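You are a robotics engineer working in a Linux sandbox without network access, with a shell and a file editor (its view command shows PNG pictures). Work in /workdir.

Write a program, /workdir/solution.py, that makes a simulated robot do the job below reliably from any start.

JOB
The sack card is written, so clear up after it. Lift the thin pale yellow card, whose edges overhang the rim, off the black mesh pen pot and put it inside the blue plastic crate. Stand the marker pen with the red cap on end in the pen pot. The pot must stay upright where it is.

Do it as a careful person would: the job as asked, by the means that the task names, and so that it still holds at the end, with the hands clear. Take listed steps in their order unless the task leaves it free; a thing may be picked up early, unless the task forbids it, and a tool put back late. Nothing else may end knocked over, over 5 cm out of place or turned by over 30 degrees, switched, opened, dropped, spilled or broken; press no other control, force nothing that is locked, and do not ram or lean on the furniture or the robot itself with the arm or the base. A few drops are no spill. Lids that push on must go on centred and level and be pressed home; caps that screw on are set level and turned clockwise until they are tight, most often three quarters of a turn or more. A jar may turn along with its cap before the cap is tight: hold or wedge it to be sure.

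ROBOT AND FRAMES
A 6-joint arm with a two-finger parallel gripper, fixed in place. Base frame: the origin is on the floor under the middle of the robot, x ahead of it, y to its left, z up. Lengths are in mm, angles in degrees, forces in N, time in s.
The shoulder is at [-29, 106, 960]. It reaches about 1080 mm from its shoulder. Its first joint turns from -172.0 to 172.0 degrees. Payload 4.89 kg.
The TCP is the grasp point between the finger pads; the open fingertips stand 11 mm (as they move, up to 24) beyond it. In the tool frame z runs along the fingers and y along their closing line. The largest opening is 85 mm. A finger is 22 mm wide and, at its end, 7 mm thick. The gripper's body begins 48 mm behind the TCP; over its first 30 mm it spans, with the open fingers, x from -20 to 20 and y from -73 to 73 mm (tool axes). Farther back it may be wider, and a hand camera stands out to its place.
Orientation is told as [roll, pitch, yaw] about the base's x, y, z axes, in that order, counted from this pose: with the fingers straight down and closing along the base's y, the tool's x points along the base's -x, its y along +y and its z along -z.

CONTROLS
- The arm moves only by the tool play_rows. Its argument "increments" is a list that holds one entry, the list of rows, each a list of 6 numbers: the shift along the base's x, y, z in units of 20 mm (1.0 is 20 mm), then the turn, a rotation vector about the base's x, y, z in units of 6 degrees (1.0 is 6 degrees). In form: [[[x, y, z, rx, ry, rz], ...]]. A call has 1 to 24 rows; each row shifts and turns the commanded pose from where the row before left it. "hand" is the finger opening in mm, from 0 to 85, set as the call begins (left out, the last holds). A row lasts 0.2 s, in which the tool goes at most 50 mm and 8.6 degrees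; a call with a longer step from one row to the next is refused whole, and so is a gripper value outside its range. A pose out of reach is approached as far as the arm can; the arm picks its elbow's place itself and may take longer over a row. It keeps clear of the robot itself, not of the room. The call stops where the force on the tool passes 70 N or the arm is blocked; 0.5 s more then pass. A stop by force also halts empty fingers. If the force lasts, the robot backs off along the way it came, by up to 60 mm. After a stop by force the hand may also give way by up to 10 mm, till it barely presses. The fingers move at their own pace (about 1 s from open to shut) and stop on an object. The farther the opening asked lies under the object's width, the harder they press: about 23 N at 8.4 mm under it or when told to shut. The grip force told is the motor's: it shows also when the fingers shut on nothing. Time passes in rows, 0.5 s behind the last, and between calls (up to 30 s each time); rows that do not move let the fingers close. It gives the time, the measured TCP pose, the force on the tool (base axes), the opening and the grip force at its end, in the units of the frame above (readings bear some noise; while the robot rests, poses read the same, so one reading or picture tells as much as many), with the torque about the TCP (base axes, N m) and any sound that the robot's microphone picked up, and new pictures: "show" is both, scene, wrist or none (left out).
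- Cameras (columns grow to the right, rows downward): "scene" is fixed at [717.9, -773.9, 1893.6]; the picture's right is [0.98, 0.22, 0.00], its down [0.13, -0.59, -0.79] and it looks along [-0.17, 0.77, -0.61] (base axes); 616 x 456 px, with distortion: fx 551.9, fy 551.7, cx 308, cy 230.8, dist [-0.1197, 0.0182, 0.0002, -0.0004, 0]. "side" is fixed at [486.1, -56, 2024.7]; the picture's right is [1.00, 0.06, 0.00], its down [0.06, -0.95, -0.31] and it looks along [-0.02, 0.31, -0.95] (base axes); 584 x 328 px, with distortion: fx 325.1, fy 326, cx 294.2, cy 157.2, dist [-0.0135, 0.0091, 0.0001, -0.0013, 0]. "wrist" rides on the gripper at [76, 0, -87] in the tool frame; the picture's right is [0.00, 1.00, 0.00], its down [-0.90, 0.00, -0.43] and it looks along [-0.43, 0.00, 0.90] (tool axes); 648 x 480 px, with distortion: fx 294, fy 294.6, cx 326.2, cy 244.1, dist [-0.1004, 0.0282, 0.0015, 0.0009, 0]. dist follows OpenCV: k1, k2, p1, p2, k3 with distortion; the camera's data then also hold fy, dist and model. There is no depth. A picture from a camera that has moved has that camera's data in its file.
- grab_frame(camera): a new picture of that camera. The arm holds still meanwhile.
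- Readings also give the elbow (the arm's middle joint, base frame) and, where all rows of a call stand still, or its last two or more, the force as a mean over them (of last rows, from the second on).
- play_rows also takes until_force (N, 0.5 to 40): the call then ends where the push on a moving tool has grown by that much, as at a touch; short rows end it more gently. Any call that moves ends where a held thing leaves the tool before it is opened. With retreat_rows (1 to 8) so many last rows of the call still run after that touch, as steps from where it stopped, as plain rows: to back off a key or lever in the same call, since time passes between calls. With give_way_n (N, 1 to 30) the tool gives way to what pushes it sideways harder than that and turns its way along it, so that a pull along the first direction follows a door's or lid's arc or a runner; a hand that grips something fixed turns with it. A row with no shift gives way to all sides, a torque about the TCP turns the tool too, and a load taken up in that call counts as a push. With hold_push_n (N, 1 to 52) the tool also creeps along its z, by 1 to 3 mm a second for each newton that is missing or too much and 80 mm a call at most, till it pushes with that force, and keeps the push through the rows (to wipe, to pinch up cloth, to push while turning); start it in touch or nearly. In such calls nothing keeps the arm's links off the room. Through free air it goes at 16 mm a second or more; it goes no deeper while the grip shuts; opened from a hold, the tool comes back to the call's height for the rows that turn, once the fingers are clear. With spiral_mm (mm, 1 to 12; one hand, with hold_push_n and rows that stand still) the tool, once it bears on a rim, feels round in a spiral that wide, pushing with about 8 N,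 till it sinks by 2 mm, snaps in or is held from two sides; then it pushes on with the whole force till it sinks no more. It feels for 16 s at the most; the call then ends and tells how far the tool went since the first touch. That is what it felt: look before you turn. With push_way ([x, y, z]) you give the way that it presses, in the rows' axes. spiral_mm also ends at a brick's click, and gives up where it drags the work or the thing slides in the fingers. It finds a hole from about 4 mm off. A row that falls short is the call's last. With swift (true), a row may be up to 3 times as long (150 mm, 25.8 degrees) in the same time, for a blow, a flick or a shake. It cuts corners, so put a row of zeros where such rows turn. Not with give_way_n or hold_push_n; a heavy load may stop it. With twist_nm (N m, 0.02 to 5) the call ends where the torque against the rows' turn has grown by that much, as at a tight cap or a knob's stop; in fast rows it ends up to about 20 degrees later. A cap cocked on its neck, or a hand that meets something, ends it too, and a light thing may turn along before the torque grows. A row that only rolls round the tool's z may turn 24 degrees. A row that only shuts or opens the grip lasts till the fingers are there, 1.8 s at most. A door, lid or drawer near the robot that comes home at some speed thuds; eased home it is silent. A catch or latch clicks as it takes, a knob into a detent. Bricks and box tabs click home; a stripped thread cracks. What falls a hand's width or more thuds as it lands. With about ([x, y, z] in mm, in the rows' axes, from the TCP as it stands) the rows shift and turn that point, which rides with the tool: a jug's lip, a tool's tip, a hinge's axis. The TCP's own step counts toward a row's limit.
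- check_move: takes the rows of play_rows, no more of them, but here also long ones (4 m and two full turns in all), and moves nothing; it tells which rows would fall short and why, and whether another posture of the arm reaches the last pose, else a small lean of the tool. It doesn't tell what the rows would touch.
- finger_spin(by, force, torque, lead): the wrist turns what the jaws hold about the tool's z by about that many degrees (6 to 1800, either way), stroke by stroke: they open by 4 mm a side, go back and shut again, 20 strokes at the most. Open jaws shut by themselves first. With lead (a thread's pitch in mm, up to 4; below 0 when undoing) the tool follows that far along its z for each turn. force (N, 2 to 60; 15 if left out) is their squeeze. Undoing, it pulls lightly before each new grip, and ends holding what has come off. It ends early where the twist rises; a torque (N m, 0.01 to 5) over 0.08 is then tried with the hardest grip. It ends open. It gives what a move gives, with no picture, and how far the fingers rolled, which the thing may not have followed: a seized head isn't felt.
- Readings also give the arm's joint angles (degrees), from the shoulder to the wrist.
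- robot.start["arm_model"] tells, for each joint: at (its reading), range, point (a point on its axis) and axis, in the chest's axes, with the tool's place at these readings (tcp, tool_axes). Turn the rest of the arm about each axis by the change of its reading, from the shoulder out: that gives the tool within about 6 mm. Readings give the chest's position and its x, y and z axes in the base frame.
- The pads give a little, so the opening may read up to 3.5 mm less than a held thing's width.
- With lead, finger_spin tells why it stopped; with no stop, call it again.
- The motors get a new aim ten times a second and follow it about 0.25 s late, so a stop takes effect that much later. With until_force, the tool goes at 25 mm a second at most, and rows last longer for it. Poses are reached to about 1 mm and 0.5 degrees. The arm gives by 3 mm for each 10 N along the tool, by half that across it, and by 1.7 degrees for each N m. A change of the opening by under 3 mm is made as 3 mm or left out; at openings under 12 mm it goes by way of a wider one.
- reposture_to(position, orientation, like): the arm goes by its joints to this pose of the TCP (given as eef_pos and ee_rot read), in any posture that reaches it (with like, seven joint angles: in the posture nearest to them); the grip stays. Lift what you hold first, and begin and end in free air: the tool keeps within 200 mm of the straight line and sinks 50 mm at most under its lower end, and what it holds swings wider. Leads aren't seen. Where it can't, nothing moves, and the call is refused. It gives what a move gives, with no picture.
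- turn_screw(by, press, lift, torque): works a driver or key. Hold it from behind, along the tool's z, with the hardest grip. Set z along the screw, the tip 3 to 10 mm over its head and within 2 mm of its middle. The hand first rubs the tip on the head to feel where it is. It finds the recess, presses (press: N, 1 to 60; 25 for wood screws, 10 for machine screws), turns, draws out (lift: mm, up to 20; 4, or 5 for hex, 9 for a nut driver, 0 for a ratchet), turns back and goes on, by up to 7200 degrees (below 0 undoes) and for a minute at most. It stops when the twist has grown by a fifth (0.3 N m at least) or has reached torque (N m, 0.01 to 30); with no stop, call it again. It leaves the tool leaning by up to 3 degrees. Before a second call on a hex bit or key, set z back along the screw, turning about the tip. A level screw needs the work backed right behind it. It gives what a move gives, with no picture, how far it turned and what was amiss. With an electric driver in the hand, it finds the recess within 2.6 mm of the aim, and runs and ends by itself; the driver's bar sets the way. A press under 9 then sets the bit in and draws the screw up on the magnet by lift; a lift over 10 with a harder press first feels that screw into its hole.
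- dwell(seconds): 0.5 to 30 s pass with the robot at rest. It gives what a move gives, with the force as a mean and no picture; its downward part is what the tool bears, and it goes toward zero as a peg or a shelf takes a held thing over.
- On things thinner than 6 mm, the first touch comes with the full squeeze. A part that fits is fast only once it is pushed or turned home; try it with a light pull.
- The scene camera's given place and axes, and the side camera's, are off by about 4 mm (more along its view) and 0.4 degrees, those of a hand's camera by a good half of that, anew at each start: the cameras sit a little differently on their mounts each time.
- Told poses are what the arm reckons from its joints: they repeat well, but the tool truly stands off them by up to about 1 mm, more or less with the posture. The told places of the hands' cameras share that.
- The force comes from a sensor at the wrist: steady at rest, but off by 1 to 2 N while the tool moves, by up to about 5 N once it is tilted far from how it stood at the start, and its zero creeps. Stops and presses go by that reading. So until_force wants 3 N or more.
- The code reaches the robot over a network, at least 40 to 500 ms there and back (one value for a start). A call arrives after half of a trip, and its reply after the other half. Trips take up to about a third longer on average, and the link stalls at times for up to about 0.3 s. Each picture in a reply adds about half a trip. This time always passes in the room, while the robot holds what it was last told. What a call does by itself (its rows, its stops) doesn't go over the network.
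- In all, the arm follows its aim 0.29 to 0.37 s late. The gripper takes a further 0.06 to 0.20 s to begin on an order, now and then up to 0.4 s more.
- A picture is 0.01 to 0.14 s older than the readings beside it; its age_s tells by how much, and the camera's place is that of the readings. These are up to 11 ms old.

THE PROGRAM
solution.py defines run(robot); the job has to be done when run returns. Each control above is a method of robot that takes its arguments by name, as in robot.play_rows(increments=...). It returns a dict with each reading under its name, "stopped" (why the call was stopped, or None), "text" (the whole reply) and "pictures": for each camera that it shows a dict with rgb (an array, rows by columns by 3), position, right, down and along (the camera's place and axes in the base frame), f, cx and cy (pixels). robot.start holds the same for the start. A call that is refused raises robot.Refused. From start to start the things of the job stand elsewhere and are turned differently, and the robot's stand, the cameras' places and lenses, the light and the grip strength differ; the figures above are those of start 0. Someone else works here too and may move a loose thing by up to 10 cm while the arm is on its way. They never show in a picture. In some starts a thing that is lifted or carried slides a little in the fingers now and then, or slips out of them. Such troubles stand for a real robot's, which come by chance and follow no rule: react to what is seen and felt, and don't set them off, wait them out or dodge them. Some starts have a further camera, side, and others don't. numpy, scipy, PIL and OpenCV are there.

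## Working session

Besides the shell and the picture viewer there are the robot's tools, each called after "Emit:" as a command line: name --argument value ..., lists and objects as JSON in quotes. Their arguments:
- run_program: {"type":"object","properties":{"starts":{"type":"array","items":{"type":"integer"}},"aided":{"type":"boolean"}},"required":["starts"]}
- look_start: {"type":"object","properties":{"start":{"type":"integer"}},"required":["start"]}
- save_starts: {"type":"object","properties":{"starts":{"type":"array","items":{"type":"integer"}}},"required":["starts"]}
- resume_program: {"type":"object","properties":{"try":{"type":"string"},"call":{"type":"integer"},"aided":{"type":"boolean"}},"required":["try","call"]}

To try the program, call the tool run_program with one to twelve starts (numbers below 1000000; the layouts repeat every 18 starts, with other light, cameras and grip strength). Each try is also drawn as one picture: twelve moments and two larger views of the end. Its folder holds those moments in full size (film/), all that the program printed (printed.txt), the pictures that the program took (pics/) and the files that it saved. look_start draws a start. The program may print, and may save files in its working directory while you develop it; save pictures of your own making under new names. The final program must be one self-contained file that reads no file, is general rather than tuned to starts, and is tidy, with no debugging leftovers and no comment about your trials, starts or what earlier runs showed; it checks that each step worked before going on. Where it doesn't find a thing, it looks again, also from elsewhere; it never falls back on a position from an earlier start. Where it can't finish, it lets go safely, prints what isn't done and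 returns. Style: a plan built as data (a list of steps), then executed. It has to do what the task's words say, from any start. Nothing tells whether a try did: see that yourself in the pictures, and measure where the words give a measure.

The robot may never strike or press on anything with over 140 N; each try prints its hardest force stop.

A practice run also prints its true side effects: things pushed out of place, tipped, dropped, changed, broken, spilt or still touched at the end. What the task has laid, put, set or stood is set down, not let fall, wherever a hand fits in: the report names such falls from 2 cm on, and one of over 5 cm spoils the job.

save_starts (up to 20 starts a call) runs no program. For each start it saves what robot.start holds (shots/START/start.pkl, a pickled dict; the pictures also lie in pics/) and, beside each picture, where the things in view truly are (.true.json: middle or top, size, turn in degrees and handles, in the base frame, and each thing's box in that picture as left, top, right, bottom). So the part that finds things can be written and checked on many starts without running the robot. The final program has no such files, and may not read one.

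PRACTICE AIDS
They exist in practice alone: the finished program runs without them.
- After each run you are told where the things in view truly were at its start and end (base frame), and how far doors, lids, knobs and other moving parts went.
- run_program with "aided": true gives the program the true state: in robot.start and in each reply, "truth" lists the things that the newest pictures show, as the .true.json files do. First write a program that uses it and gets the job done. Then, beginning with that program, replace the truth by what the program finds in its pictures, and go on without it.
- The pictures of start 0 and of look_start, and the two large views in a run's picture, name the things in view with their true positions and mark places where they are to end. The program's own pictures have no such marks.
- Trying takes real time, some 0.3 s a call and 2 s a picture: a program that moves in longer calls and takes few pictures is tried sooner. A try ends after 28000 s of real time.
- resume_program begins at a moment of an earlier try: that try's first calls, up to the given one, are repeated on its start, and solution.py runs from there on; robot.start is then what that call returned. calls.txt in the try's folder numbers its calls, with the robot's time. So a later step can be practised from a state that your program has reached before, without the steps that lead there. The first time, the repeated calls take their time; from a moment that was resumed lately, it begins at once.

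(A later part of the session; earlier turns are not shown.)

```bash
sed -n 1200,1590p /workdir/solution.py
```

```text
class Job:
    def __init__(self, robot):
        self.mover, self.arm, self.room = Mover(robot), Arm(robot.start), Room.unseen()
        self.fixed_cameras = [name for name in robot.start["pictures"] if name != "wrist"]
        self.mount = np.zeros(6)  # the hand camera's mounting error
        self.bench = self.wood = None  # the bench's measured height, and its colour
        self.overview = []  # the fixed cameras' views at the last survey
        self.doubted = set()  # the things that these cameras have already shown as moved
        self.missed = []  # places where a close view did not show what was expected
        self.load = self.taken_by = None  # what is held, and the way and the opening that it was taken with
        self.card_handled = False
        self.done = set()

    @property
    def planner(self):
        return Planner(self.arm, self.room, self.mover.joints, self.mover.knocks)

    # ---- getting about

    def set_out(self, ways, purpose, **options):
        """Go round the obstacles to the start of the best way that the robot can follow; returns that way."""
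        mover, widest = self.mover, max(self.mover.opening, options.get("hand", 0))
        for way in ways[:12]:
            paths = self.planner.routes(self.arm.joints(way.stops[0], way.axes), widest, self.load)
            for path in itertools.islice(paths, 3):
                positions, axes = self.arm.pose(path[5::5])
                if mover.can_follow(np.r_[positions, way.stops], np.r_[axes, [way.axes] * len(way.stops)]):
                    mover.go(*self.arm.pose(path[1:]), Mover.BRISK, **options)
                    return way
        raise Setback(f"there is no room to {purpose}")

    def draw(self, ways, purpose):
        """Draw the fingertips over something; returns how far they went."""
        mover, way = self.mover, self.set_out(ways, purpose, hand=0.0)
        above, on, drawn, _ = way.stops
        if not mover.set_down(on, early=25, beyond=12):
            raise Setback("the fingertips touched nothing")
        start = mover.position
        mover.follow([start + drawn - on], [way.axes], Mover.GENTLE, hold_push_n=DRAW_FORCE, push_way=[0, 0, -1])
        shift = (mover.position - start) * [1, 1, 0]
        mover.leave([above + shift])
        return shift

    def recover(self):
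        """Back out of a step that failed, and put what is still held back where it was taken."""
        mover = self.mover
        if mover.dropped:
            self.load = None
        mover.leave(mover.way_out)
        if self.load:
            way, opening = self.taken_by
            *way_in, at, lifted = way.stops
            self.set_out([replace(way, stops=np.array([lifted, at]))], "put it back")
            mover.set_down(at, early=40)
            mover.grip(opening)
            self.load = None
            mover.leave(way_in[::-1])

    def let_go(self):
        """The last resort for a thing that can't be put back: lower it until it touches, and open the hand."""
        mover, above = self.mover, self.mover.position
        mover.feel(np.r_[above[:2], self.room.bench], Mover.GENTLE)
        mover.grip(self.taken_by[1])
        self.load = None
        mover.leave([above])

    # ---- looking

    def view(self):
        view = View(self.mover.picture("wrist")).remounted(self.mount)
        return view if self.wood is None else view.classify(self.wood)

    def look_at(self, target, distance, turned=0, lean=0):
        """A view of a point, from the robot's side of it or turned round it."""
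        bearing = azimuth(target - self.arm.base) + turned
        self.set_out(self.planner.viewpoints(target, distance, bearing, lean), "look", hand=WIDE_OPEN)
        return self.view()

    def fixed_views(self):
        """The fixed cameras' views, each with the bench's colour as that camera shows it."""
        bare = plane_grid(self.room.bench, CELL)
        clear = (self.room.elbow_room(bare) > 30) & (np.abs(bare[..., 0] - self.room.front - 200) < 180)
        views = []
        for name in self.fixed_cameras:
            view = View(self.mover.picture(name), on_hand=False)
            tint, seen = view.sample(view.tint, bare)
            views.append(view.classify(np.median(tint[seen & clear], axis=0) if (seen & clear).any() else self.wood))
        return views

    def search(self, name, kind, views, heights, near=None):
        """Find a thing at one of these heights over the bench, looking from other places if need be."""
        def groups():
            yield views
            yield from ([view] for view in views + self.fixed_views())
            for y, ahead in itertools.product((250, 0, 500, -250, 750), (130, 380)):
                spot = np.array([self.room.front + ahead, y, self.room.bench])
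                if self.planner.viewpoints(spot, 480, azimuth(spot - self.arm.base), 10):
                    yield [self.look_at(spot, 480, lean=10)]

        for group in groups():
            for height in heights:
                place = find(kind, group, self.room.bench + height, near)
                if place is not None:
                    return place
        raise Setback(f"the {name} was not found")

    def measure(self, name, kind, place, to_middle=0.0):
        """A thing's place from a close view."""
        for turned in (0, 70, -70):
            found = find(kind, [self.look_at(place[:3] + to_middle, 290, turned)], place[2], place)
            if found is not None:
                return found
        raise Setback(f"the {name} is not where it was seen")

    def confirm(self, name, kind, place, tolerance):
        """Check that a thing is still at its place. If it was missed there and found there again, the view misleads."""
        misleads = any(level_distance(place, old) < 5 for old in self.missed)
        if not misleads and not stays(kind, self.view(), place, tolerance):
            self.missed.append(place.copy())
            raise Setback(f"the {name} is not seen at its place")

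    def watch(self, name, kind, place):
        """Ask the fixed cameras whether a thing that the hand camera can't see now has been moved."""
        if name in self.doubted:
            return
        if any(has_moved(kind, place, before, now) for before, now in zip(self.overview, self.fixed_views())):
            self.doubted.add(name)
            raise Setback(f"the {name} has been moved")

    def survey(self):
        """Map the bench anew and find the crate; returns the views."""
        if self.load:
            raise Setback("the hand is not free")
        axes, views = tool_axes(0, 85, 180), []
        for eye in SURVEY_EYES:
            self.set_out([Way(0, np.array([eye - axes @ CAMERA]), axes)], "look", hand=WIDE_OPEN)
            views.append(self.view())
        bench, front, self.wood, heights = survey_bench(views)
        views = [view.classify(self.wood) for view in views]
        self.room = room = Room(self.bench or bench, front, heights).changed(pot=self.room.pot, marker=self.room.marker)
        self.overview = self.fixed_views()
        room.crate = self.search("crate", CRATE, views, [0])
        closer = find(CRATE, views + [self.look_at(room.crate[:3] + CRATE_HEIGHT * UP, 480, lean=20)], room.bench)
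        room.crate = room.crate if closer is None else closer
        return views

    def note_marker(self, views):
        """Keep track of the marker as an obstacle; where the card hides it, its last place holds."""
        marker = find(MARKER, views, self.room.bench + MARKER_RADIUS)
        if marker is not None:
            self.room.marker = marker

    def settle(self):
        self.room.settle(min(SURVEY_EYES, key=lambda eye: abs(eye[1] - self.room.pot[1])))

    def card_in_crate(self):
        crate = self.room.crate
        return any(card_area(self.look_at(crate[:3], 520, turned), crate) > 1200 for turned in (0, 70, -70))

    def marker_in_pot(self):
        mouth = self.room.pot[:3] + POT_HEIGHT * UP
        return red_over([self.look_at(mouth, 330, turned, 30) for turned in (45, -45)], self.room.pot) > 0.6

    # ---- the card

    def find_card(self):
        if self.card_handled and self.card_in_crate():
            self.done.add(CARD_GOAL)
            return
        views = self.survey()
        room = self.room
        room.card = self.search("card", CARD, views, [POT_HEIGHT, 0])
        if not room.card_on_pot:
            room.pot = self.search("pot", POT, views, [0], room.pot)
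        elif room.pot is None or not self.card_handled:
            room.pot = room.card - np.r_[POT_HEIGHT * UP, 0]
        self.note_marker(views)
        self.settle()

    def measure_card(self):
        """The first time, views from all round also give the hand camera's error and the bench's height."""
        room, views, places = self.room, [], []
        if self.card_handled or not room.card_on_pot:
            room.card = self.measure("card", CARD, room.card)
            return
        for turned, lean in ((70, 20), (-70, 20), (0, 0)):
            views.append(self.look_at(room.card[:3], 260, turned, lean))
            place = find(CARD, views[-1:], room.card[2], room.card, free_height=True)
            if place is None or level_distance(place, room.card) > 18:
                raise Setback("the card is not where it was seen")
            place[3] = room.card[3] + (place[3] - room.card[3] + 90) % 180 - 90
            places.append(refine(CARD, views[-1:], place, (1.5, 1.0), free_height=True)[0])
        error, room.card = calibrate(views, places)
        self.mount = self.mount + error
        room.pot = room.card - np.r_[POT_HEIGHT * UP, 0]
        self.bench = room.bench = room.crate[2] = room.pot[2]

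    def free_card(self):
        """A card that lies flat on the bench is drawn to the edge until it overhangs."""
        room = self.room
        for _ in range(MOST_STROKES):
            if room.card_on_pot or self.planner.card_grips():
                return
            shift = self.draw(self.planner.card_strokes(), "draw the card to the bench's edge")
            room.card = self.measure("card", CARD, room.card + np.r_[shift, 0])
            self.note_marker([self.view()])
        raise Setback("the card does not follow the fingers")

    def take_card(self):
        room, mover = self.room, self.mover
        way = self.set_out(self.planner.card_grips(), "pinch the card", hand=CARD_OPENING)
        _, before, around, at, lifted = way.stops
        self.confirm("card", CARD, room.card, 8)
        for stop in (before, around, at):
            mover.approach(stop)
        mover.grip(0)
        place, room.card, self.card_handled = room.card, None, True
        self.load, self.taken_by = held_card(place, mover.position, mover.axes), (way, CARD_OPENING)
        mover.leave([lifted])
        if stays(CARD, self.view(), place, 30):
            self.load, room.card = None, place
            raise Setback("the card did not come along")

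    def lay_card(self):
        mover = self.mover
        _, down, low, free, clear = self.set_out(self.planner.layings(self.load), "lay the card down").stops
        self.watch("crate", CRATE, self.room.crate)
        mover.set_down(down, early=50, beyond=12)
        mover.grip(CARD_OPENING)
        self.load = None
        mover.feel(low, Mover.GENTLE)
        mover.leave([free + mover.position - low, clear])

    def check_card(self):
        if not self.card_in_crate():
            raise Setback("the card is not seen in the crate")
        self.done.add(CARD_GOAL)

    # ---- the marker

    def find_marker(self):
        if self.room.pot is None or self.room.card_on_pot:
            raise Setback("the pot is not free")
        views = self.survey()
        room = self.room
        room.pot = self.search("pot", POT, views, [0], room.pot)
        room.marker = find(MARKER, views, room.bench + MARKER_RADIUS)
        if room.marker is None:
            if self.marker_in_pot():
                self.done.add(MARKER_GOAL)
                return
            room.marker = find(UPRIGHT_MARKER, views, room.bench + TAIL_END)
        if room.marker is None:
            room.marker = self.search("marker", MARKER, views, [MARKER_RADIUS])
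        self.settle()

    def free_marker(self):
        """A marker whose cap lies too near other things is lifted or pushed into the open."""
        room = self.room
        for _ in range(MOST_STROKES):
            to_middle = MARKER_STATIONS.mean() * room.marker_along
            room.marker = self.measure("marker", room.marker_kind, room.marker, to_middle)
            if room.marker_on_end or self.planner.marker_grips():
                return
            grips, strokes = self.planner.barrel_grips(), self.planner.marker_strokes()
            if grips and all(grips[0].cost + LIFT_COST < stroke.cost for stroke in strokes):
                self.lift_marker(grips)
                self.rest_marker()
            else:
                # It may follow all the way or not at all, so the next look is aimed halfway.
                room.marker[:3] += self.draw(strokes, "get at the marker") / 2
        raise Setback("the marker's cap stays out of reach")

    def take_marker(self):
        self.lift_marker(self.planner.marker_grips())

    def lift_marker(self, ways):
        room, mover = self.room, self.mover
        way = self.set_out(ways, "grip the marker", hand=MARKER_OPENING)
        _, at, lifted = way.stops
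        tolerance = 20 if room.marker_on_end else 7  # one view from the side tells little of how far off it stands
        self.confirm("marker", room.marker_kind, room.marker, tolerance)
        if mover.set_down(at, early=8):
            mover.feel(mover.position + 3 * UP)
        self.confirm("marker", room.marker_kind, room.marker, tolerance)
        mover.grip(0)
        if abs(mover.opening - 2 * MARKER_RADIUS) > 6:
            mover.grip(MARKER_OPENING)
            raise Setback("the fingers did not shut on the marker")
        self.load, self.taken_by = held_marker(room, mover.position, mover.axes), (way, MARKER_OPENING)
        room.marker = None
        mover.leave([lifted])

    def rest_marker(self):
        mover, load = self.mover, self.load
        _, down, clear = self.set_out(self.planner.restings(load, mover.aim), "lay the marker in the open").stops
        mover.set_down(down, early=25, beyond=8)
        mover.grip(MARKER_OPENING)
        self.load = None
        self.room.marker = np.r_[down + mover.aim @ load.origin, azimuth(mover.aim @ load.axes[:, 0])]
        mover.leave([clear])

    def stand_marker(self):
        mover = self.mover
        for _ in range(4):
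            _, down, *way_out = self.set_out(self.planner.standings(self.load), "stand the marker in the pot").stops
            if mover.opening < MARKER_RADIUS:
                self.load = None
                raise Setback("the marker is no longer held")
            planned, self.load = self.load, seen_marker(self.load, self.view(), mover.position, mover.axes)
            if np.linalg.norm(planned.balls[-1] - self.load.balls[-1]) < 10:
                break
        else:
            raise Setback("the marker keeps shifting in the fingers")
        self.watch("pot", POT, self.room.pot)
        mover.set_down(down, early=25, beyond=15)
        mover.grip(MARKER_OPENING)
        self.load = None
        mover.leave(way_out, 2 * Mover.GENTLE)

    def check_marker(self):
        if not self.marker_in_pot():
            raise Setback("the marker is not seen in the pot")
        self.done.add(MARKER_GOAL)


# ---------------------------------------------------------------- the plan

@dataclass(frozen=True)
class Step:
    goal: str
    name: str
    action: Callable


PLAN = [
    Step(CARD_GOAL, "find the card", Job.find_card),
    Step(CARD_GOAL, "measure the card", Job.measure_card),
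    Step(CARD_GOAL, "make sure that the card overhangs", Job.free_card),
    Step(CARD_GOAL, "pinch the card and lift it", Job.take_card),
    Step(CARD_GOAL, "lay the card down", Job.lay_card),
    Step(CARD_GOAL, "check the card", Job.check_card),
    Step(MARKER_GOAL, "find the marker", Job.find_marker),
    Step(MARKER_GOAL, "make sure that the cap can be reached", Job.free_marker),
    Step(MARKER_GOAL, "grip the marker and lift it", Job.take_marker),
    Step(MARKER_GOAL, "stand the marker on the pot's floor", Job.stand_marker),
    Step(MARKER_GOAL, "check the marker", Job.check_marker),
]
MOST_SETBACKS, MOST_ALIKE = 14, 4  # a goal is given up after so many setbacks in all, or of one kind


def attempt(robot, job, name, action):
    """Returns what went wrong, or None."""
    try:
        action(job)
    except (Setback, robot.Refused, ValueError, IndexError) as setback:  # the last two: too little was seen to fit
        print(f"{name}: {setback}")
        return "slip" if job.mover.dropped else f"{name}: {setback}"
    return None


def hopeless(setbacks):
    alike = [count for kind, count in setbacks.items() if kind != "slip"]
    return sum(setbacks.values()) >= MOST_SETBACKS or max(alike, default=0) >= MOST_ALIKE


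def run(robot):
    """Execute the plan. After a setback the hand gets clear, and that goal's steps begin again with a new look."""
    job, goals = Job(robot), [step.goal for step in PLAN]
    index, setbacks = 0, {goal: Counter() for goal in goals}
    while index < len(PLAN):
        step = PLAN[index]
        index += 1
        if step.goal in job.done or hopeless(setbacks[step.goal]):
            continue
        setback = attempt(robot, job, step.name, step.action)
        if setback:
            setbacks[step.goal][setback] += 1
            for _ in range(3):
                if not attempt(robot, job, "get clear", Job.recover):
                    break
            index = goals.index(step.goal)
    if job.load:
        attempt(robot, job, "let go", Job.let_go)
    for goal in setbacks:
        print(f"{'Done' if goal in job.done else 'NOT done'}: {goal}")
```

Emit:
run_program --starts '[108,109,110,111,112,113,114,115,116,117,118,119]'

```text
start 108: the program ran to its end; ended at 204 s after 112 calls; force stops 0; side effects: none; picture: runs/031_start108/film.png
truly, at the start (base frame, mm): sack card middle [538.0, 237.0, 978.0], turned 67.0 degrees; plastic crate middle [649.0, 490.0, 965.0], turned -180.0 degrees; marker pen middle [507.0, -21.0, 889.0], turned 121.0 degrees; pen pot middle [538.0, 237.0, 929.0], turned 67.0 degrees; label roll middle [497.0, -150.0, 932.0], turned 0.0 degrees
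truly, at the end (base frame, mm): sack card middle [593.0, 519.0, 892.0], turned 81.0 degrees; plastic crate middle [649.0, 490.0, 965.0], turned -180.0 degrees; marker pen middle [537.0, 238.0, 951.0], turned 75.0 degrees; pen pot middle [538.0, 237.0, 929.0], turned 67.0 degrees; cardboard box front flap middle [742.0, 100.0, 1087.0], turned to 6.0 degrees (shut -90.0, open 60.0); cardboard box left flap middle [828.0, 217.0, 1083.0], turned to 7.0 degrees (shut -90.0, open 60.0)
truly, parts that move: cardboard box front flap turns from -90 (shut) to 60 (open) degrees: 6 at the start, 6 to 6 on the way, 6 at the end; cardboard box left flap turns from -90 (shut) to 60 (open) degrees: 7 at the start, 7 to 7 on the way, 7 at the end; cardboard box right flap turns from -90 (shut) to 60 (open) degrees: 5 at the start, 5 to 5 on the way, 5 at the end; cardboard box back flap turns from -90 (shut) to 60 (open) degrees: 4 at the start, 4 to 4 on the way, 4 at the end; left supplies bench drawer slides from 0 (shut) to 385 (open) mm: 0 at the start, 0 to 0 on the way, 0 at the end; spray bottle trigger turns from 0 (shut) to 20 (open) degrees: -0 at the start, -0 to -0 on the way, -0 at the end
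lay the card down: stopped in row 15: the held thing left the tool; the commanded pose is now the measured one
grip the marker and lift it: the marker is not seen at its place
Done: put the card inside the crate
Done: stand the marker in the pot

start 109: the program ran to its end; ended at 190 s after 93 calls; force stops 0; side effects: none; picture: runs/031_start109/film.png
truly, at the start (base frame, mm): sack card middle [584.0, -16.0, 978.0], turned -100.0 degrees; plastic crate middle [654.0, 544.0, 965.0], turned 3.0 degrees; marker pen middle [493.0, 160.0, 889.0], turned -92.0 degrees; pen pot middle [584.0, -16.0, 929.0], turned -100.0 degrees
truly, at the end (base frame, mm): sack card middle [689.0, 525.0, 892.0], turned -66.0 degrees; plastic crate middle [654.0, 544.0, 965.0], turned 3.0 degrees; marker pen middle [585.0, -15.0, 951.0], turned -37.0 degrees; pen pot middle [584.0, -16.0, 929.0], turned -100.0 degrees; cardboard box front flap middle [742.0, 50.0, 1087.0], turned to 6.0 degrees (shut -90.0, open 60.0); cardboard box left flap middle [828.0, 167.0, 1083.0], turned to 7.0 degrees (shut -90.0, open 60.0); cardboard box right flap middle [828.0, -66.0, 1083.0], turned to 5.0 degrees (shut -90.0, open 60.0); label roll middle [629.0, -200.0, 932.0], turned 0.0 degrees; cardboard box middle [828.0, 50.0, 961.0], turned -90.0 degrees; cardboard box back flap middle [913.0, 50.0, 1088.0], turned to 4.0 degrees (shut -90.0, open 60.0)
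truly, parts that move: cardboard box front flap turns from -90 (shut) to 60 (open) degrees: 6 at the start, 6 to 6 on the way, 6 at the end; cardboard box left flap turns from -90 (shut) to 60 (open) degrees: 7 at the start, 7 to 7 on the way, 7 at the end; cardboard box right flap turns from -90 (shut) to 60 (open) degrees: 5 at the start, 5 to 5 on the way, 5 at the end; cardboard box back flap turns from -90 (shut) to 60 (open) degrees: 4 at the start, 4 to 4 on the way, 4 at the end; spray bottle trigger turns from 0 (shut) to 20 (open) degrees: -0 at the start, -0 to -0 on the way, -0 at the end
Done: put the card inside the crate
Done: stand the marker in the pot

start 110: the program ran to its end; ended at 214 s after 96 calls; force stops 0; side effects: none; picture: runs/031_start110/film.png
truly, at the start (base frame, mm): sack card middle [498.0, 329.0, 978.0], turned -172.0 degrees; plastic crate middle [692.0, 702.0, 965.0], turned -180.0 degrees; marker pen middle [609.0, 191.0, 889.0], turned 22.0 degrees; pen pot middle [498.0, 329.0, 929.0], turned -172.0 degrees
truly, at the end (base frame, mm): sack card middle [676.0, 767.0, 892.0], turned -173.0 degrees; plastic crate middle [692.0, 702.0, 965.0], turned -180.0 degrees; marker pen middle [514.0, 330.0, 950.0], turned 17.0 degrees; pen pot middle [498.0, 329.0, 929.0], turned -172.0 degrees; cardboard box front flap middle [742.0, 150.0, 1087.0], turned to 6.0 degrees (shut -90.0, open 60.0)
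truly, parts that move: cardboard box front flap turns from -90 (shut) to 60 (open) degrees: 6 at the start, 6 to 6 on the way, 6 at the end; cardboard box left flap turns from -90 (shut) to 60 (open) degrees: 7 at the start, 7 to 7 on the way, 7 at the end; cardboard box right flap turns from -90 (shut) to 60 (open) degrees: 5 at the start, 5 to 5 on the way, 5 at the end; left supplies bench drawer slides from 0 (shut) to 385 (open) mm: 0 at the start, 0 to 0 on the way, 0 at the end; cardboard box back flap turns from -90 (shut) to 60 (open) degrees: 4 at the start, 4 to 4 on the way, 4 at the end
Done: put the card inside the crate
Done: stand the marker in the pot

start 111: the program ran to its end; ended at 201 s after 102 calls; force stops 0; side effects: none; picture: runs/031_start111/film.png
truly, at the start (base frame, mm): sack card middle [600.0, 234.0, 978.0], turned -87.0 degrees; plastic crate middle [609.0, 653.0, 965.0], turned -162.0 degrees; marker pen middle [688.0, 5.0, 889.0], turned 81.0 degrees; pen pot middle [600.0, 234.0, 929.0], turned -87.0 degrees
truly, at the end (base frame, mm): sack card middle [649.0, 681.0, 892.0], turned -34.0 degrees; plastic crate middle [609.0, 653.0, 965.0], turned -162.0 degrees; marker pen middle [599.0, 233.0, 951.0], turned 170.0 degrees; pen pot middle [600.0, 234.0, 929.0], turned -87.0 degrees; cardboard box front flap middle [742.0, 100.0, 1087.0], turned to 6.0 degrees (shut -90.0, open 60.0); cardboard box left flap middle [828.0, 217.0, 1083.0], turned to 7.0 degrees (shut -90.0, open 60.0); cardboard box middle [828.0, 100.0, 961.0], turned -90.0 degrees
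truly, parts that move: cardboard box front flap turns from -90 (shut) to 60 (open) degrees: 6 at the start, 6 to 6 on the way, 6 at the end; cardboard box left flap turns from -90 (shut) to 60 (open) degrees: 7 at the start, 7 to 7 on the way, 7 at the end; cardboard box right flap turns from -90 (shut) to 60 (open) degrees: 5 at the start, 5 to 5 on the way, 5 at the end; cardboard box back flap turns from -90 (shut) to 60 (open) degrees: 4 at the start, 4 to 4 on the way, 4 at the end; spray bottle trigger turns from 0 (shut) to 20 (open) degrees: -0 at the start, -0 to -0 on the way, -0 at the end
Done: put the card inside the crate
Done: stand the marker in the pot

start 112: the program ran to its end; ended at 186 s after 91 calls; force stops 0; side effects: none; picture: runs/031_start112/film.png
truly, at the start (base frame, mm): sack card middle [538.0, 285.0, 978.0], turned 154.0 degrees; plastic crate middle [701.0, 636.0, 965.0], turned 156.0 degrees; marker pen middle [549.0, 133.0, 889.0], turned -160.0 degrees; pen pot middle [538.0, 285.0, 929.0], turned 154.0 degrees
truly, at the end (base frame, mm): sack card middle [683.0, 614.0, 892.0], turned 68.0 degrees; plastic crate middle [701.0, 636.0, 965.0], turned 156.0 degrees; marker pen middle [539.0, 284.0, 951.0], turned 125.0 degrees; pen pot middle [538.0, 285.0, 929.0], turned 154.0 degrees; cardboard box front flap middle [792.0, 150.0, 1087.0], turned to 6.0 degrees (shut -90.0, open 60.0)
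truly, parts that move: cardboard box front flap turns from -90 (shut) to 60 (open) degrees: 6 at the start, 6 to 6 on the way, 6 at the end; cardboard box left flap turns from -90 (shut) to 60 (open) degrees: 7 at the start, 7 to 7 on the way, 7 at the end; cardboard box right flap turns from -90 (shut) to 60 (open) degrees: 5 at the start, 5 to 5 on the way, 5 at the end; cardboard box back flap turns from -90 (shut) to 60 (open) degrees: 4 at the start, 4 to 4 on the way, 4 at the end; left supplies bench drawer slides from 0 (shut) to 385 (open) mm: 0 at the start, 0 to 0 on the way, 0 at the end; right supplies bench drawer slides from 0 (shut) to 385 (open) mm: 0 at the start, 0 to 0 on the way, 0 at the end
lay the card down: stopped in row 5: the held thing left the tool; the commanded pose is now the measured one
Done: put the card inside the crate
Done: stand the marker in the pot

start 113: the program ran to its end; ended at 254 s after 121 calls; force stops 0; side effects: none; picture: runs/031_start113/film.png
truly, at the start (base frame, mm): sack card middle [626.0, 191.0, 978.0], turned -119.0 degrees; plastic crate middle [529.0, 566.0, 965.0], turned 71.0 degrees; marker pen middle [511.0, 218.0, 889.0], turned -86.0 degrees; pen pot middle [626.0, 191.0, 929.0], turned -119.0 degrees; cardboard box front flap middle [692.0, 150.0, 1087.0], turned to 6.0 degrees (shut -90.0, open 60.0)
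truly, at the end (base frame, mm): sack card middle [556.0, 533.0, 892.0], turned -102.0 degrees; plastic crate middle [529.0, 566.0, 965.0], turned 71.0 degrees; marker pen middle [627.0, 188.0, 951.0], turned -27.0 degrees; pen pot middle [626.0, 191.0, 929.0], turned -119.0 degrees; cardboard box front flap middle [692.0, 150.0, 1087.0], turned to 6.0 degrees (shut -90.0, open 60.0); cardboard box left flap middle [778.0, 267.0, 1083.0], turned to 7.0 degrees (shut -90.0, open 60.0); cardboard box right flap middle [778.0, 34.0, 1083.0], turned to 5.0 degrees (shut -90.0, open 60.0); cardboard box back flap middle [863.0, 150.0, 1088.0], turned to 4.0 degrees (shut -90.0, open 60.0); cardboard box middle [778.0, 150.0, 961.0], turned -90.0 degrees; label roll middle [573.0, -100.0, 932.0], turned 0.0 degrees
truly, parts that move: cardboard box front flap turns from -90 (shut) to 60 (open) degrees: 6 at the start, 6 to 6 on the way, 6 at the end; cardboard box left flap turns from -90 (shut) to 60 (open) degrees: 7 at the start, 7 to 7 on the way, 7 at the end; cardboard box right flap turns from -90 (shut) to 60 (open) degrees: 5 at the start, 5 to 5 on the way, 5 at the end; cardboard box back flap turns from -90 (shut) to 60 (open) degrees: 4 at the start, 4 to 4 on the way, 4 at the end; spray bottle trigger turns from 0 (shut) to 20 (open) degrees: -0 at the start, -0 to -0 on the way, -0 at the end; left supplies bench drawer slides from 0 (shut) to 385 (open) mm: 0 at the start, 0 to 0 on the way, 0 at the end; right supplies bench drawer slides from 0 (shut) to 385 (open) mm: 0 at the start, 0 to 0 on the way, 0 at the end
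grip the marker and lift it: the marker is not seen at its place
Done: put the card inside the crate
Done: stand the marker in the pot

start 114: the program ran to its end; ended at 314 s after 167 calls; force stops 0; side effects: none; picture: runs/031_start114/film.png
truly, at the start (base frame, mm): sack card middle [440.0, 453.0, 978.0], turned 107.0 degrees; plastic crate middle [626.0, 696.0, 965.0], turned -180.0 degrees; marker pen middle [512.0, 263.0, 889.0], turned 173.0 degrees; pen pot middle [440.0, 453.0, 929.0], turned 107.0 degrees; cardboard box front flap middle [692.0, 150.0, 1087.0], turned to 6.0 degrees (shut -90.0, open 60.0); label roll middle [498.0, -23.0, 932.0], turned 0.0 degrees
truly, at the end (base frame, mm): sack card middle [638.0, 697.0, 892.0], turned 95.0 degrees; plastic crate middle [626.0, 696.0, 965.0], turned -179.0 degrees; marker pen middle [444.0, 443.0, 946.0], turned -66.0 degrees; pen pot middle [440.0, 452.0, 929.0], turned 107.0 degrees
truly, parts that move: cardboard box front flap turns from -90 (shut) to 60 (open) degrees: 6 at the start, 6 to 6 on the way, 6 at the end; cardboard box left flap turns from -90 (shut) to 60 (open) degrees: 7 at the start, 7 to 7 on the way, 7 at the end; cardboard box right flap turns from -90 (shut) to 60 (open) degrees: 5 at the start, 5 to 5 on the way, 5 at the end; left supplies bench drawer slides from 0 (shut) to 385 (open) mm: 0 at the start, 0 to 0 on the way, 0 at the end; cardboard box back flap turns from -90 (shut) to 60 (open) degrees: 4 at the start, 4 to 4 on the way, 4 at the end
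grip the marker and lift it: stopped in row 6: the held thing left the tool; the commanded pose is now the measured one
grip the marker and lift it: stopped in row 5: the held thing left the tool; the commanded pose is now the measured one
stand the marker on the pot's floor: stopped in row 21: the held thing left the tool; the commanded pose is now the measured one
Done: put the card inside the crate
Done: stand the marker in the pot

start 115: the program ran to its end; ended at 196 s after 87 calls; force stops 0; side effects: none; picture: runs/031_start115/film.png
truly, at the start (base frame, mm): sack card middle [500.0, 317.0, 978.0], turned 45.0 degrees; plastic crate middle [711.0, 617.0, 965.0], turned 92.0 degrees; marker pen middle [469.0, 114.0, 889.0], turned 98.0 degrees; pen pot middle [500.0, 317.0, 929.0], turned 45.0 degrees
truly, at the end (base frame, mm): sack card middle [648.0, 599.0, 892.0], turned 60.0 degrees; plastic crate middle [711.0, 617.0, 965.0], turned 92.0 degrees; marker pen middle [502.0, 324.0, 951.0], turned 103.0 degrees; pen pot middle [500.0, 317.0, 929.0], turned 45.0 degrees; cardboard box front flap middle [742.0, 100.0, 1087.0], turned to 6.0 degrees (shut -90.0, open 60.0)
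truly, parts that move: cardboard box front flap turns from -90 (shut) to 60 (open) degrees: 6 at the start, 6 to 6 on the way, 6 at the end; cardboard box left flap turns from -90 (shut) to 60 (open) degrees: 7 at the start, 7 to 7 on the way, 7 at the end; cardboard box right flap turns from -90 (shut) to 60 (open) degrees: 5 at the start, 5 to 5 on the way, 5 at the end; cardboard box back flap turns from -90 (shut) to 60 (open) degrees: 4 at the start, 4 to 4 on the way, 4 at the end
lay the card down: stopped in row 18: the held thing left the tool; the commanded pose is now the measured one
Done: put the card inside the crate
Done: stand the marker in the pot

start 116: the program ran to its end; ended at 189 s after 94 calls; force stops 0; side effects: none; picture: runs/031_start116/film.png
truly, at the start (base frame, mm): sack card middle [527.0, 288.0, 978.0], turned -102.0 degrees; plastic crate middle [597.0, 640.0, 965.0], turned 132.0 degrees; marker pen middle [509.0, 154.0, 889.0], turned 19.0 degrees; pen pot middle [527.0, 288.0, 929.0], turned -102.0 degrees
truly, at the end (base frame, mm): sack card middle [649.0, 615.0, 892.0], turned -91.0 degrees; plastic crate middle [597.0, 640.0, 965.0], turned 132.0 degrees; marker pen middle [527.0, 286.0, 951.0], turned 4.0 degrees; pen pot middle [527.0, 288.0, 929.0], turned -102.0 degrees; cardboard box front flap middle [692.0, 150.0, 1087.0], turned to 6.0 degrees (shut -90.0, open 60.0); cardboard box left flap middle [778.0, 267.0, 1083.0], turned to 7.0 degrees (shut -90.0, open 60.0)
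truly, parts that move: cardboard box front flap turns from -90 (shut) to 60 (open) degrees: 6 at the start, 6 to 6 on the way, 6 at the end; cardboard box left flap turns from -90 (shut) to 60 (open) degrees: 7 at the start, 7 to 7 on the way, 7 at the end; cardboard box right flap turns from -90 (shut) to 60 (open) degrees: 5 at the start, 5 to 5 on the way, 5 at the end; cardboard box back flap turns from -90 (shut) to 60 (open) degrees: 4 at the start, 4 to 4 on the way, 4 at the end
Done: put the card inside the crate
Done: stand the marker in the pot

start 117: the program ran to its end; ended at 204 s after 98 calls; force stops 0; side effects: none; picture: runs/031_start117/film.png
truly, at the start (base frame, mm): sack card middle [551.0, 160.0, 978.0], turned 57.0 degrees; plastic crate middle [685.0, 573.0, 965.0], turned 4.0 degrees; marker pen middle [687.0, -67.0, 889.0], turned 74.0 degrees; pen pot middle [551.0, 160.0, 929.0], turned 57.0 degrees; label roll middle [598.0, -193.0, 932.0], turned 0.0 degrees; label roll middle [648.0, -303.0, 932.0], turned 0.0 degrees
truly, at the end (base frame, mm): sack card middle [690.0, 567.0, 892.0], turned 70.0 degrees; plastic crate middle [685.0, 573.0, 965.0], turned 4.0 degrees; marker pen middle [555.0, 172.0, 951.0], turned 85.0 degrees; pen pot middle [551.0, 160.0, 929.0], turned 57.0 degrees; cardboard box front flap middle [792.0, 100.0, 1087.0], turned to 6.0 degrees (shut -90.0, open 60.0); cardboard box left flap middle [878.0, 217.0, 1083.0], turned to 7.0 degrees (shut -90.0, open 60.0)
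truly, parts that move: cardboard box front flap turns from -90 (shut) to 60 (open) degrees: 6 at the start, 6 to 6 on the way, 6 at the end; cardboard box left flap turns from -90 (shut) to 60 (open) degrees: 7 at the start, 7 to 7 on the way, 7 at the end; cardboard box right flap turns from -90 (shut) to 60 (open) degrees: 5 at the start, 5 to 5 on the way, 5 at the end; cardboard box back flap turns from -90 (shut) to 60 (open) degrees: 4 at the start, 4 to 4 on the way, 4 at the end; spray bottle trigger turns from 0 (shut) to 20 (open) degrees: -0 at the start, -0 to -0 on the way, -0 at the end
Done: put the card inside the crate
Done: stand the marker in the pot

start 118: the program ran to its end; ended at 264 s after 124 calls; force stops 0; side effects: none; picture: runs/031_start118/film.png
truly, at the start (base frame, mm): sack card middle [572.0, 202.0, 978.0], turned -95.0 degrees; plastic crate middle [565.0, 545.0, 965.0], turned -108.0 degrees; marker pen middle [601.0, -27.0, 889.0], turned -149.0 degrees; pen pot middle [572.0, 202.0, 929.0], turned -95.0 degrees
truly, at the end (base frame, mm): sack card middle [577.0, 479.0, 892.0], turned -101.0 degrees; plastic crate middle [565.0, 545.0, 965.0], turned -108.0 degrees; marker pen middle [571.0, 205.0, 951.0], turned -128.0 degrees; pen pot middle [572.0, 202.0, 929.0], turned -95.0 degrees; cardboard box front flap middle [692.0, 100.0, 1087.0], turned to 6.0 degrees (shut -90.0, open 60.0); cardboard box left flap middle [778.0, 217.0, 1083.0], turned to 7.0 degrees (shut -90.0, open 60.0); cardboard box right flap middle [778.0, -16.0, 1083.0], turned to 5.0 degrees (shut -90.0, open 60.0); cardboard box middle [778.0, 100.0, 961.0], turned -90.0 degrees; cardboard box back flap middle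 [863.0, 100.0, 1088.0], turned to 4.0 degrees (shut -90.0, open 60.0)
truly, parts that move: cardboard box front flap turns from -90 (shut) to 60 (open) degrees: 6 at the start, 6 to 6 on the way, 6 at the end; cardboard box left flap turns from -90 (shut) to 60 (open) degrees: 7 at the start, 7 to 7 on the way, 7 at the end; cardboard box right flap turns from -90 (shut) to 60 (open) degrees: 5 at the start, 5 to 5 on the way, 5 at the end; cardboard box back flap turns from -90 (shut) to 60 (open) degrees: 4 at the start, 4 to 4 on the way, 4 at the end; left supplies bench drawer slides from 0 (shut) to 385 (open) mm: 0 at the start, 0 to 0 on the way, 0 at the end; spray bottle trigger turns from 0 (shut) to 20 (open) degrees: -0 at the start, -0 to -0 on the way, -0 at the end; right supplies bench drawer slides from 0 (shut) to 385 (open) mm: 0 at the start, 0 to 0 on the way, 0 at the end
grip the marker and lift it: the marker is not seen at its place
Done: put the card inside the crate
Done: stand the marker in the pot

start 119: the program ran to its end; ended at 182 s after 94 calls; force stops 0; side effects: none; picture: runs/031_start119/film.png
truly, at the start (base frame, mm): sack card middle [614.0, 29.0, 978.0], turned 106.0 degrees; plastic crate middle [808.0, 664.0, 965.0], turned -12.0 degrees; marker pen middle [458.0, 61.0, 889.0], turned 84.0 degrees; pen pot middle [614.0, 29.0, 929.0], turned 106.0 degrees
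truly, at the end (base frame, mm): sack card middle [767.0, 749.0, 892.0], turned 174.0 degrees; plastic crate middle [808.0, 664.0, 965.0], turned -12.0 degrees; marker pen middle [615.0, 30.0, 951.0], turned 93.0 degrees; pen pot middle [614.0, 29.0, 929.0], turned 106.0 degrees; cardboard box front flap middle [742.0, 100.0, 1087.0], turned to 6.0 degrees (shut -90.0, open 60.0); cardboard box left flap middle [828.0, 217.0, 1083.0], turned to 7.0 degrees (shut -90.0, open 60.0); cardboard box right flap middle [828.0, -16.0, 1083.0], turned to 5.0 degrees (shut -90.0, open 60.0); label roll middle [499.0, -150.0, 932.0], turned 0.0 degrees; cardboard box middle [828.0, 100.0, 961.0], turned -90.0 degrees; cardboard box back flap middle [913.0, 100.0, 1088.0], turned to 4.0 degrees (shut -90.0, open 60.0); label roll middle [549.0, -260.0, 932.0], turned 0.0 degrees
truly, parts that move: cardboard box front flap turns from -90 (shut) to 60 (open) degrees: 6 at the start, 6 to 6 on the way, 6 at the end; cardboard box left flap turns from -90 (shut) to 60 (open) degrees: 7 at the start, 7 to 7 on the way, 7 at the end; cardboard box right flap turns from -90 (shut) to 60 (open) degrees: 5 at the start, 5 to 5 on the way, 5 at the end; cardboard box back flap turns from -90 (shut) to 60 (open) degrees: 4 at the start, 4 to 4 on the way, 4 at the end; spray bottle trigger turns from 0 (shut) to 20 (open) degrees: -0 at the start, -0 to -0 on the way, -0 at the end; light switch rocker turns from -7 (shut) to 7 (open) degrees: 7 at the start, 7 to 7 on the way, 7 at the end
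Done: put the card inside the crate
Done: stand the marker in the pot
```

View /workdir/runs/031_start114/film.png

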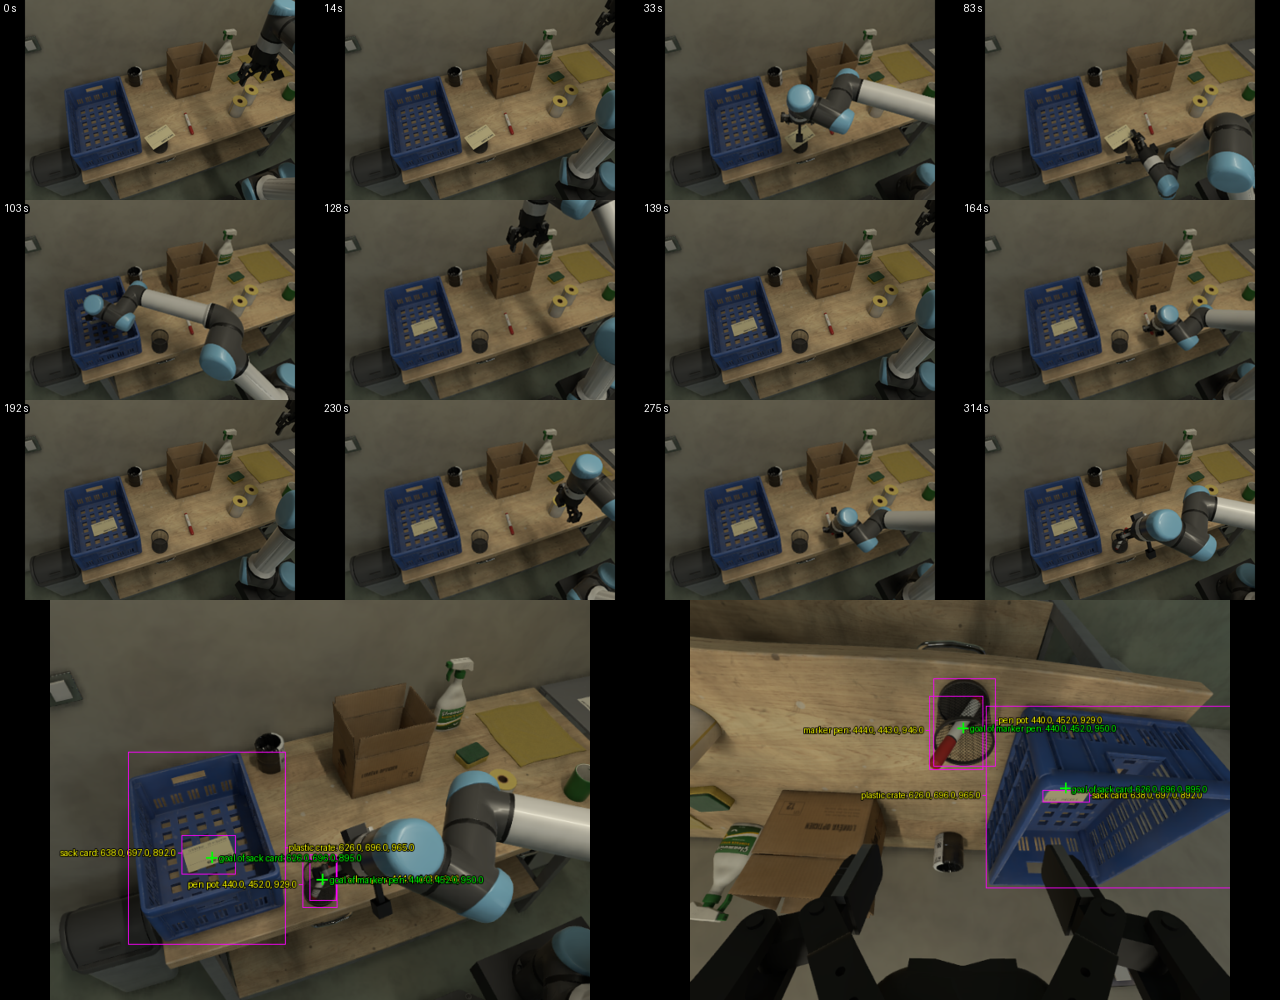

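View /workdir/runs/031_start115/film.png

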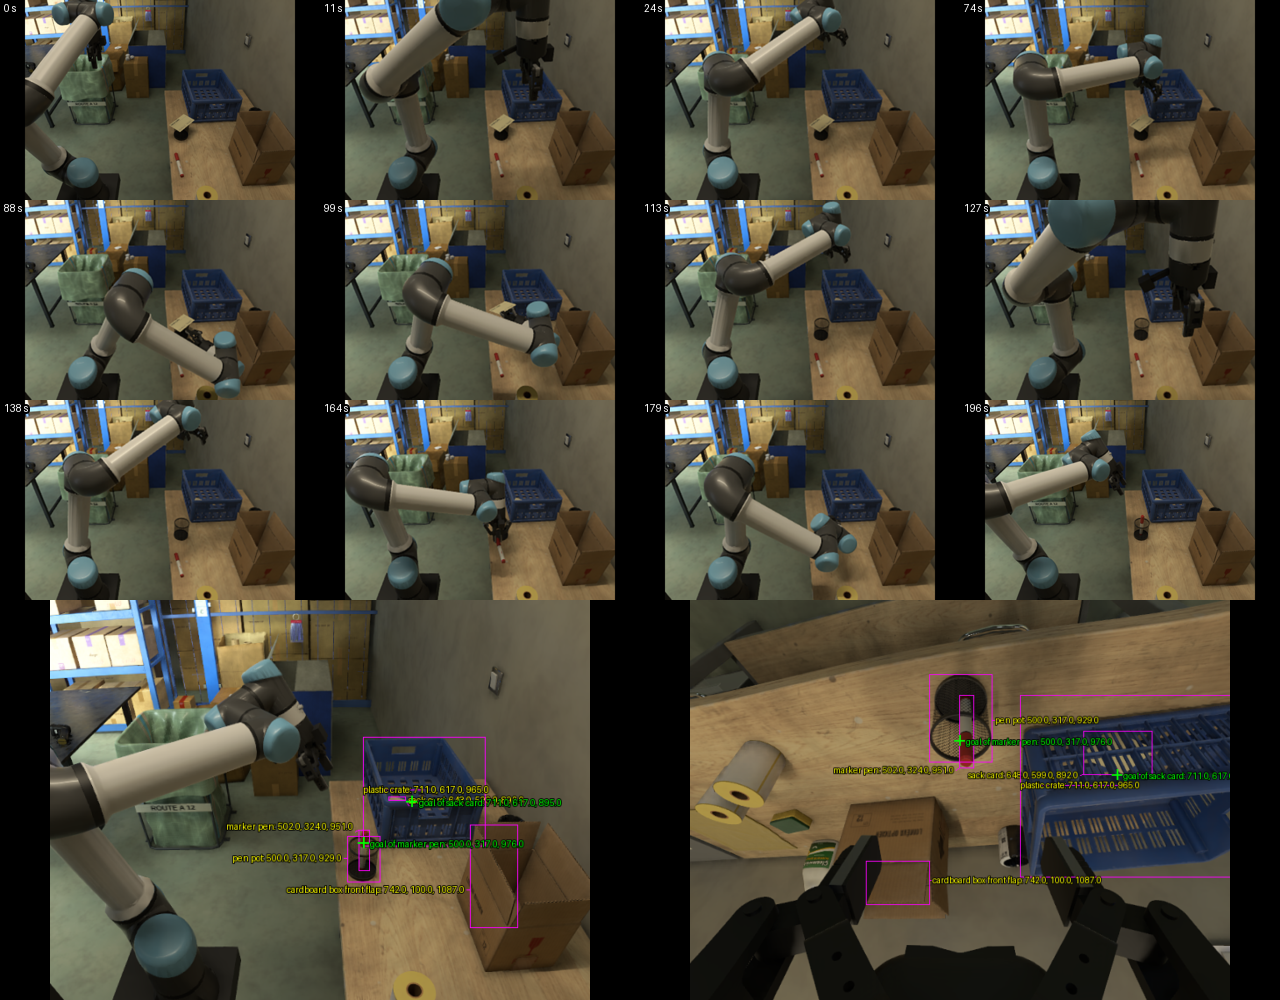

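```bash
cd /workdir/runs; ls 031_start114 031_start114/pics | head -80; for s in 108 112 114 115; do echo == $s; grep -n -i "left the tool" 031_start$s/calls.txt | cut -c1-260; done; head -5 031_start114/calls.txt | cut -c1-250
```

```text
031_start114:
calls.txt
film
film.png
pics
printed.txt
solution.py

031_start114/pics:
000_scene.json
000_scene.png
000_side.json
000_side.png
000_wrist.json
000_wrist.png
003_wrist.json
003_wrist.png
007_wrist.json
007_wrist.png
010_wrist.json
010_wrist.png
014_wrist.json
014_wrist.png
015_scene.json
015_scene.png
016_side.json
016_side.png
020_wrist.json
020_wrist.png
024_wrist.json
024_wrist.png
029_wrist.json
029_wrist.png
032_wrist.json
032_wrist.png
038_wrist.json
038_wrist.png
046_wrist.json
046_wrist.png
049_scene.json
049_scene.png
050_side.json
050_side.png
063_wrist.json
063_wrist.png
067_wrist.json
067_wrist.png
070_wrist.json
070_wrist.png
073_wrist.json
073_wrist.png
077_wrist.json
077_wrist.png
078_scene.json
078_scene.png
079_side.json
079_side.png
082_wrist.json
082_wrist.png
086_wrist.json
086_wrist.png
091_wrist.json
091_wrist.png
095_wrist.json
095_wrist.png
103_wrist.json
103_wrist.png
107_wrist.json
107_wrist.png
110_wrist.json
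110_wrist.png
113_wrist.json
113_wrist.png
114_scene.json
114_scene.png
115_side.json
115_side.png
118_wrist.json
118_wrist.png
122_wrist.json
== 108
== 112
== 114
== 115
1 0.2 s check_move
2 2.7 s play_rows
3 2.9 s grab_frame
4 3.1 s check_move
5 5.3 s play_rows
```

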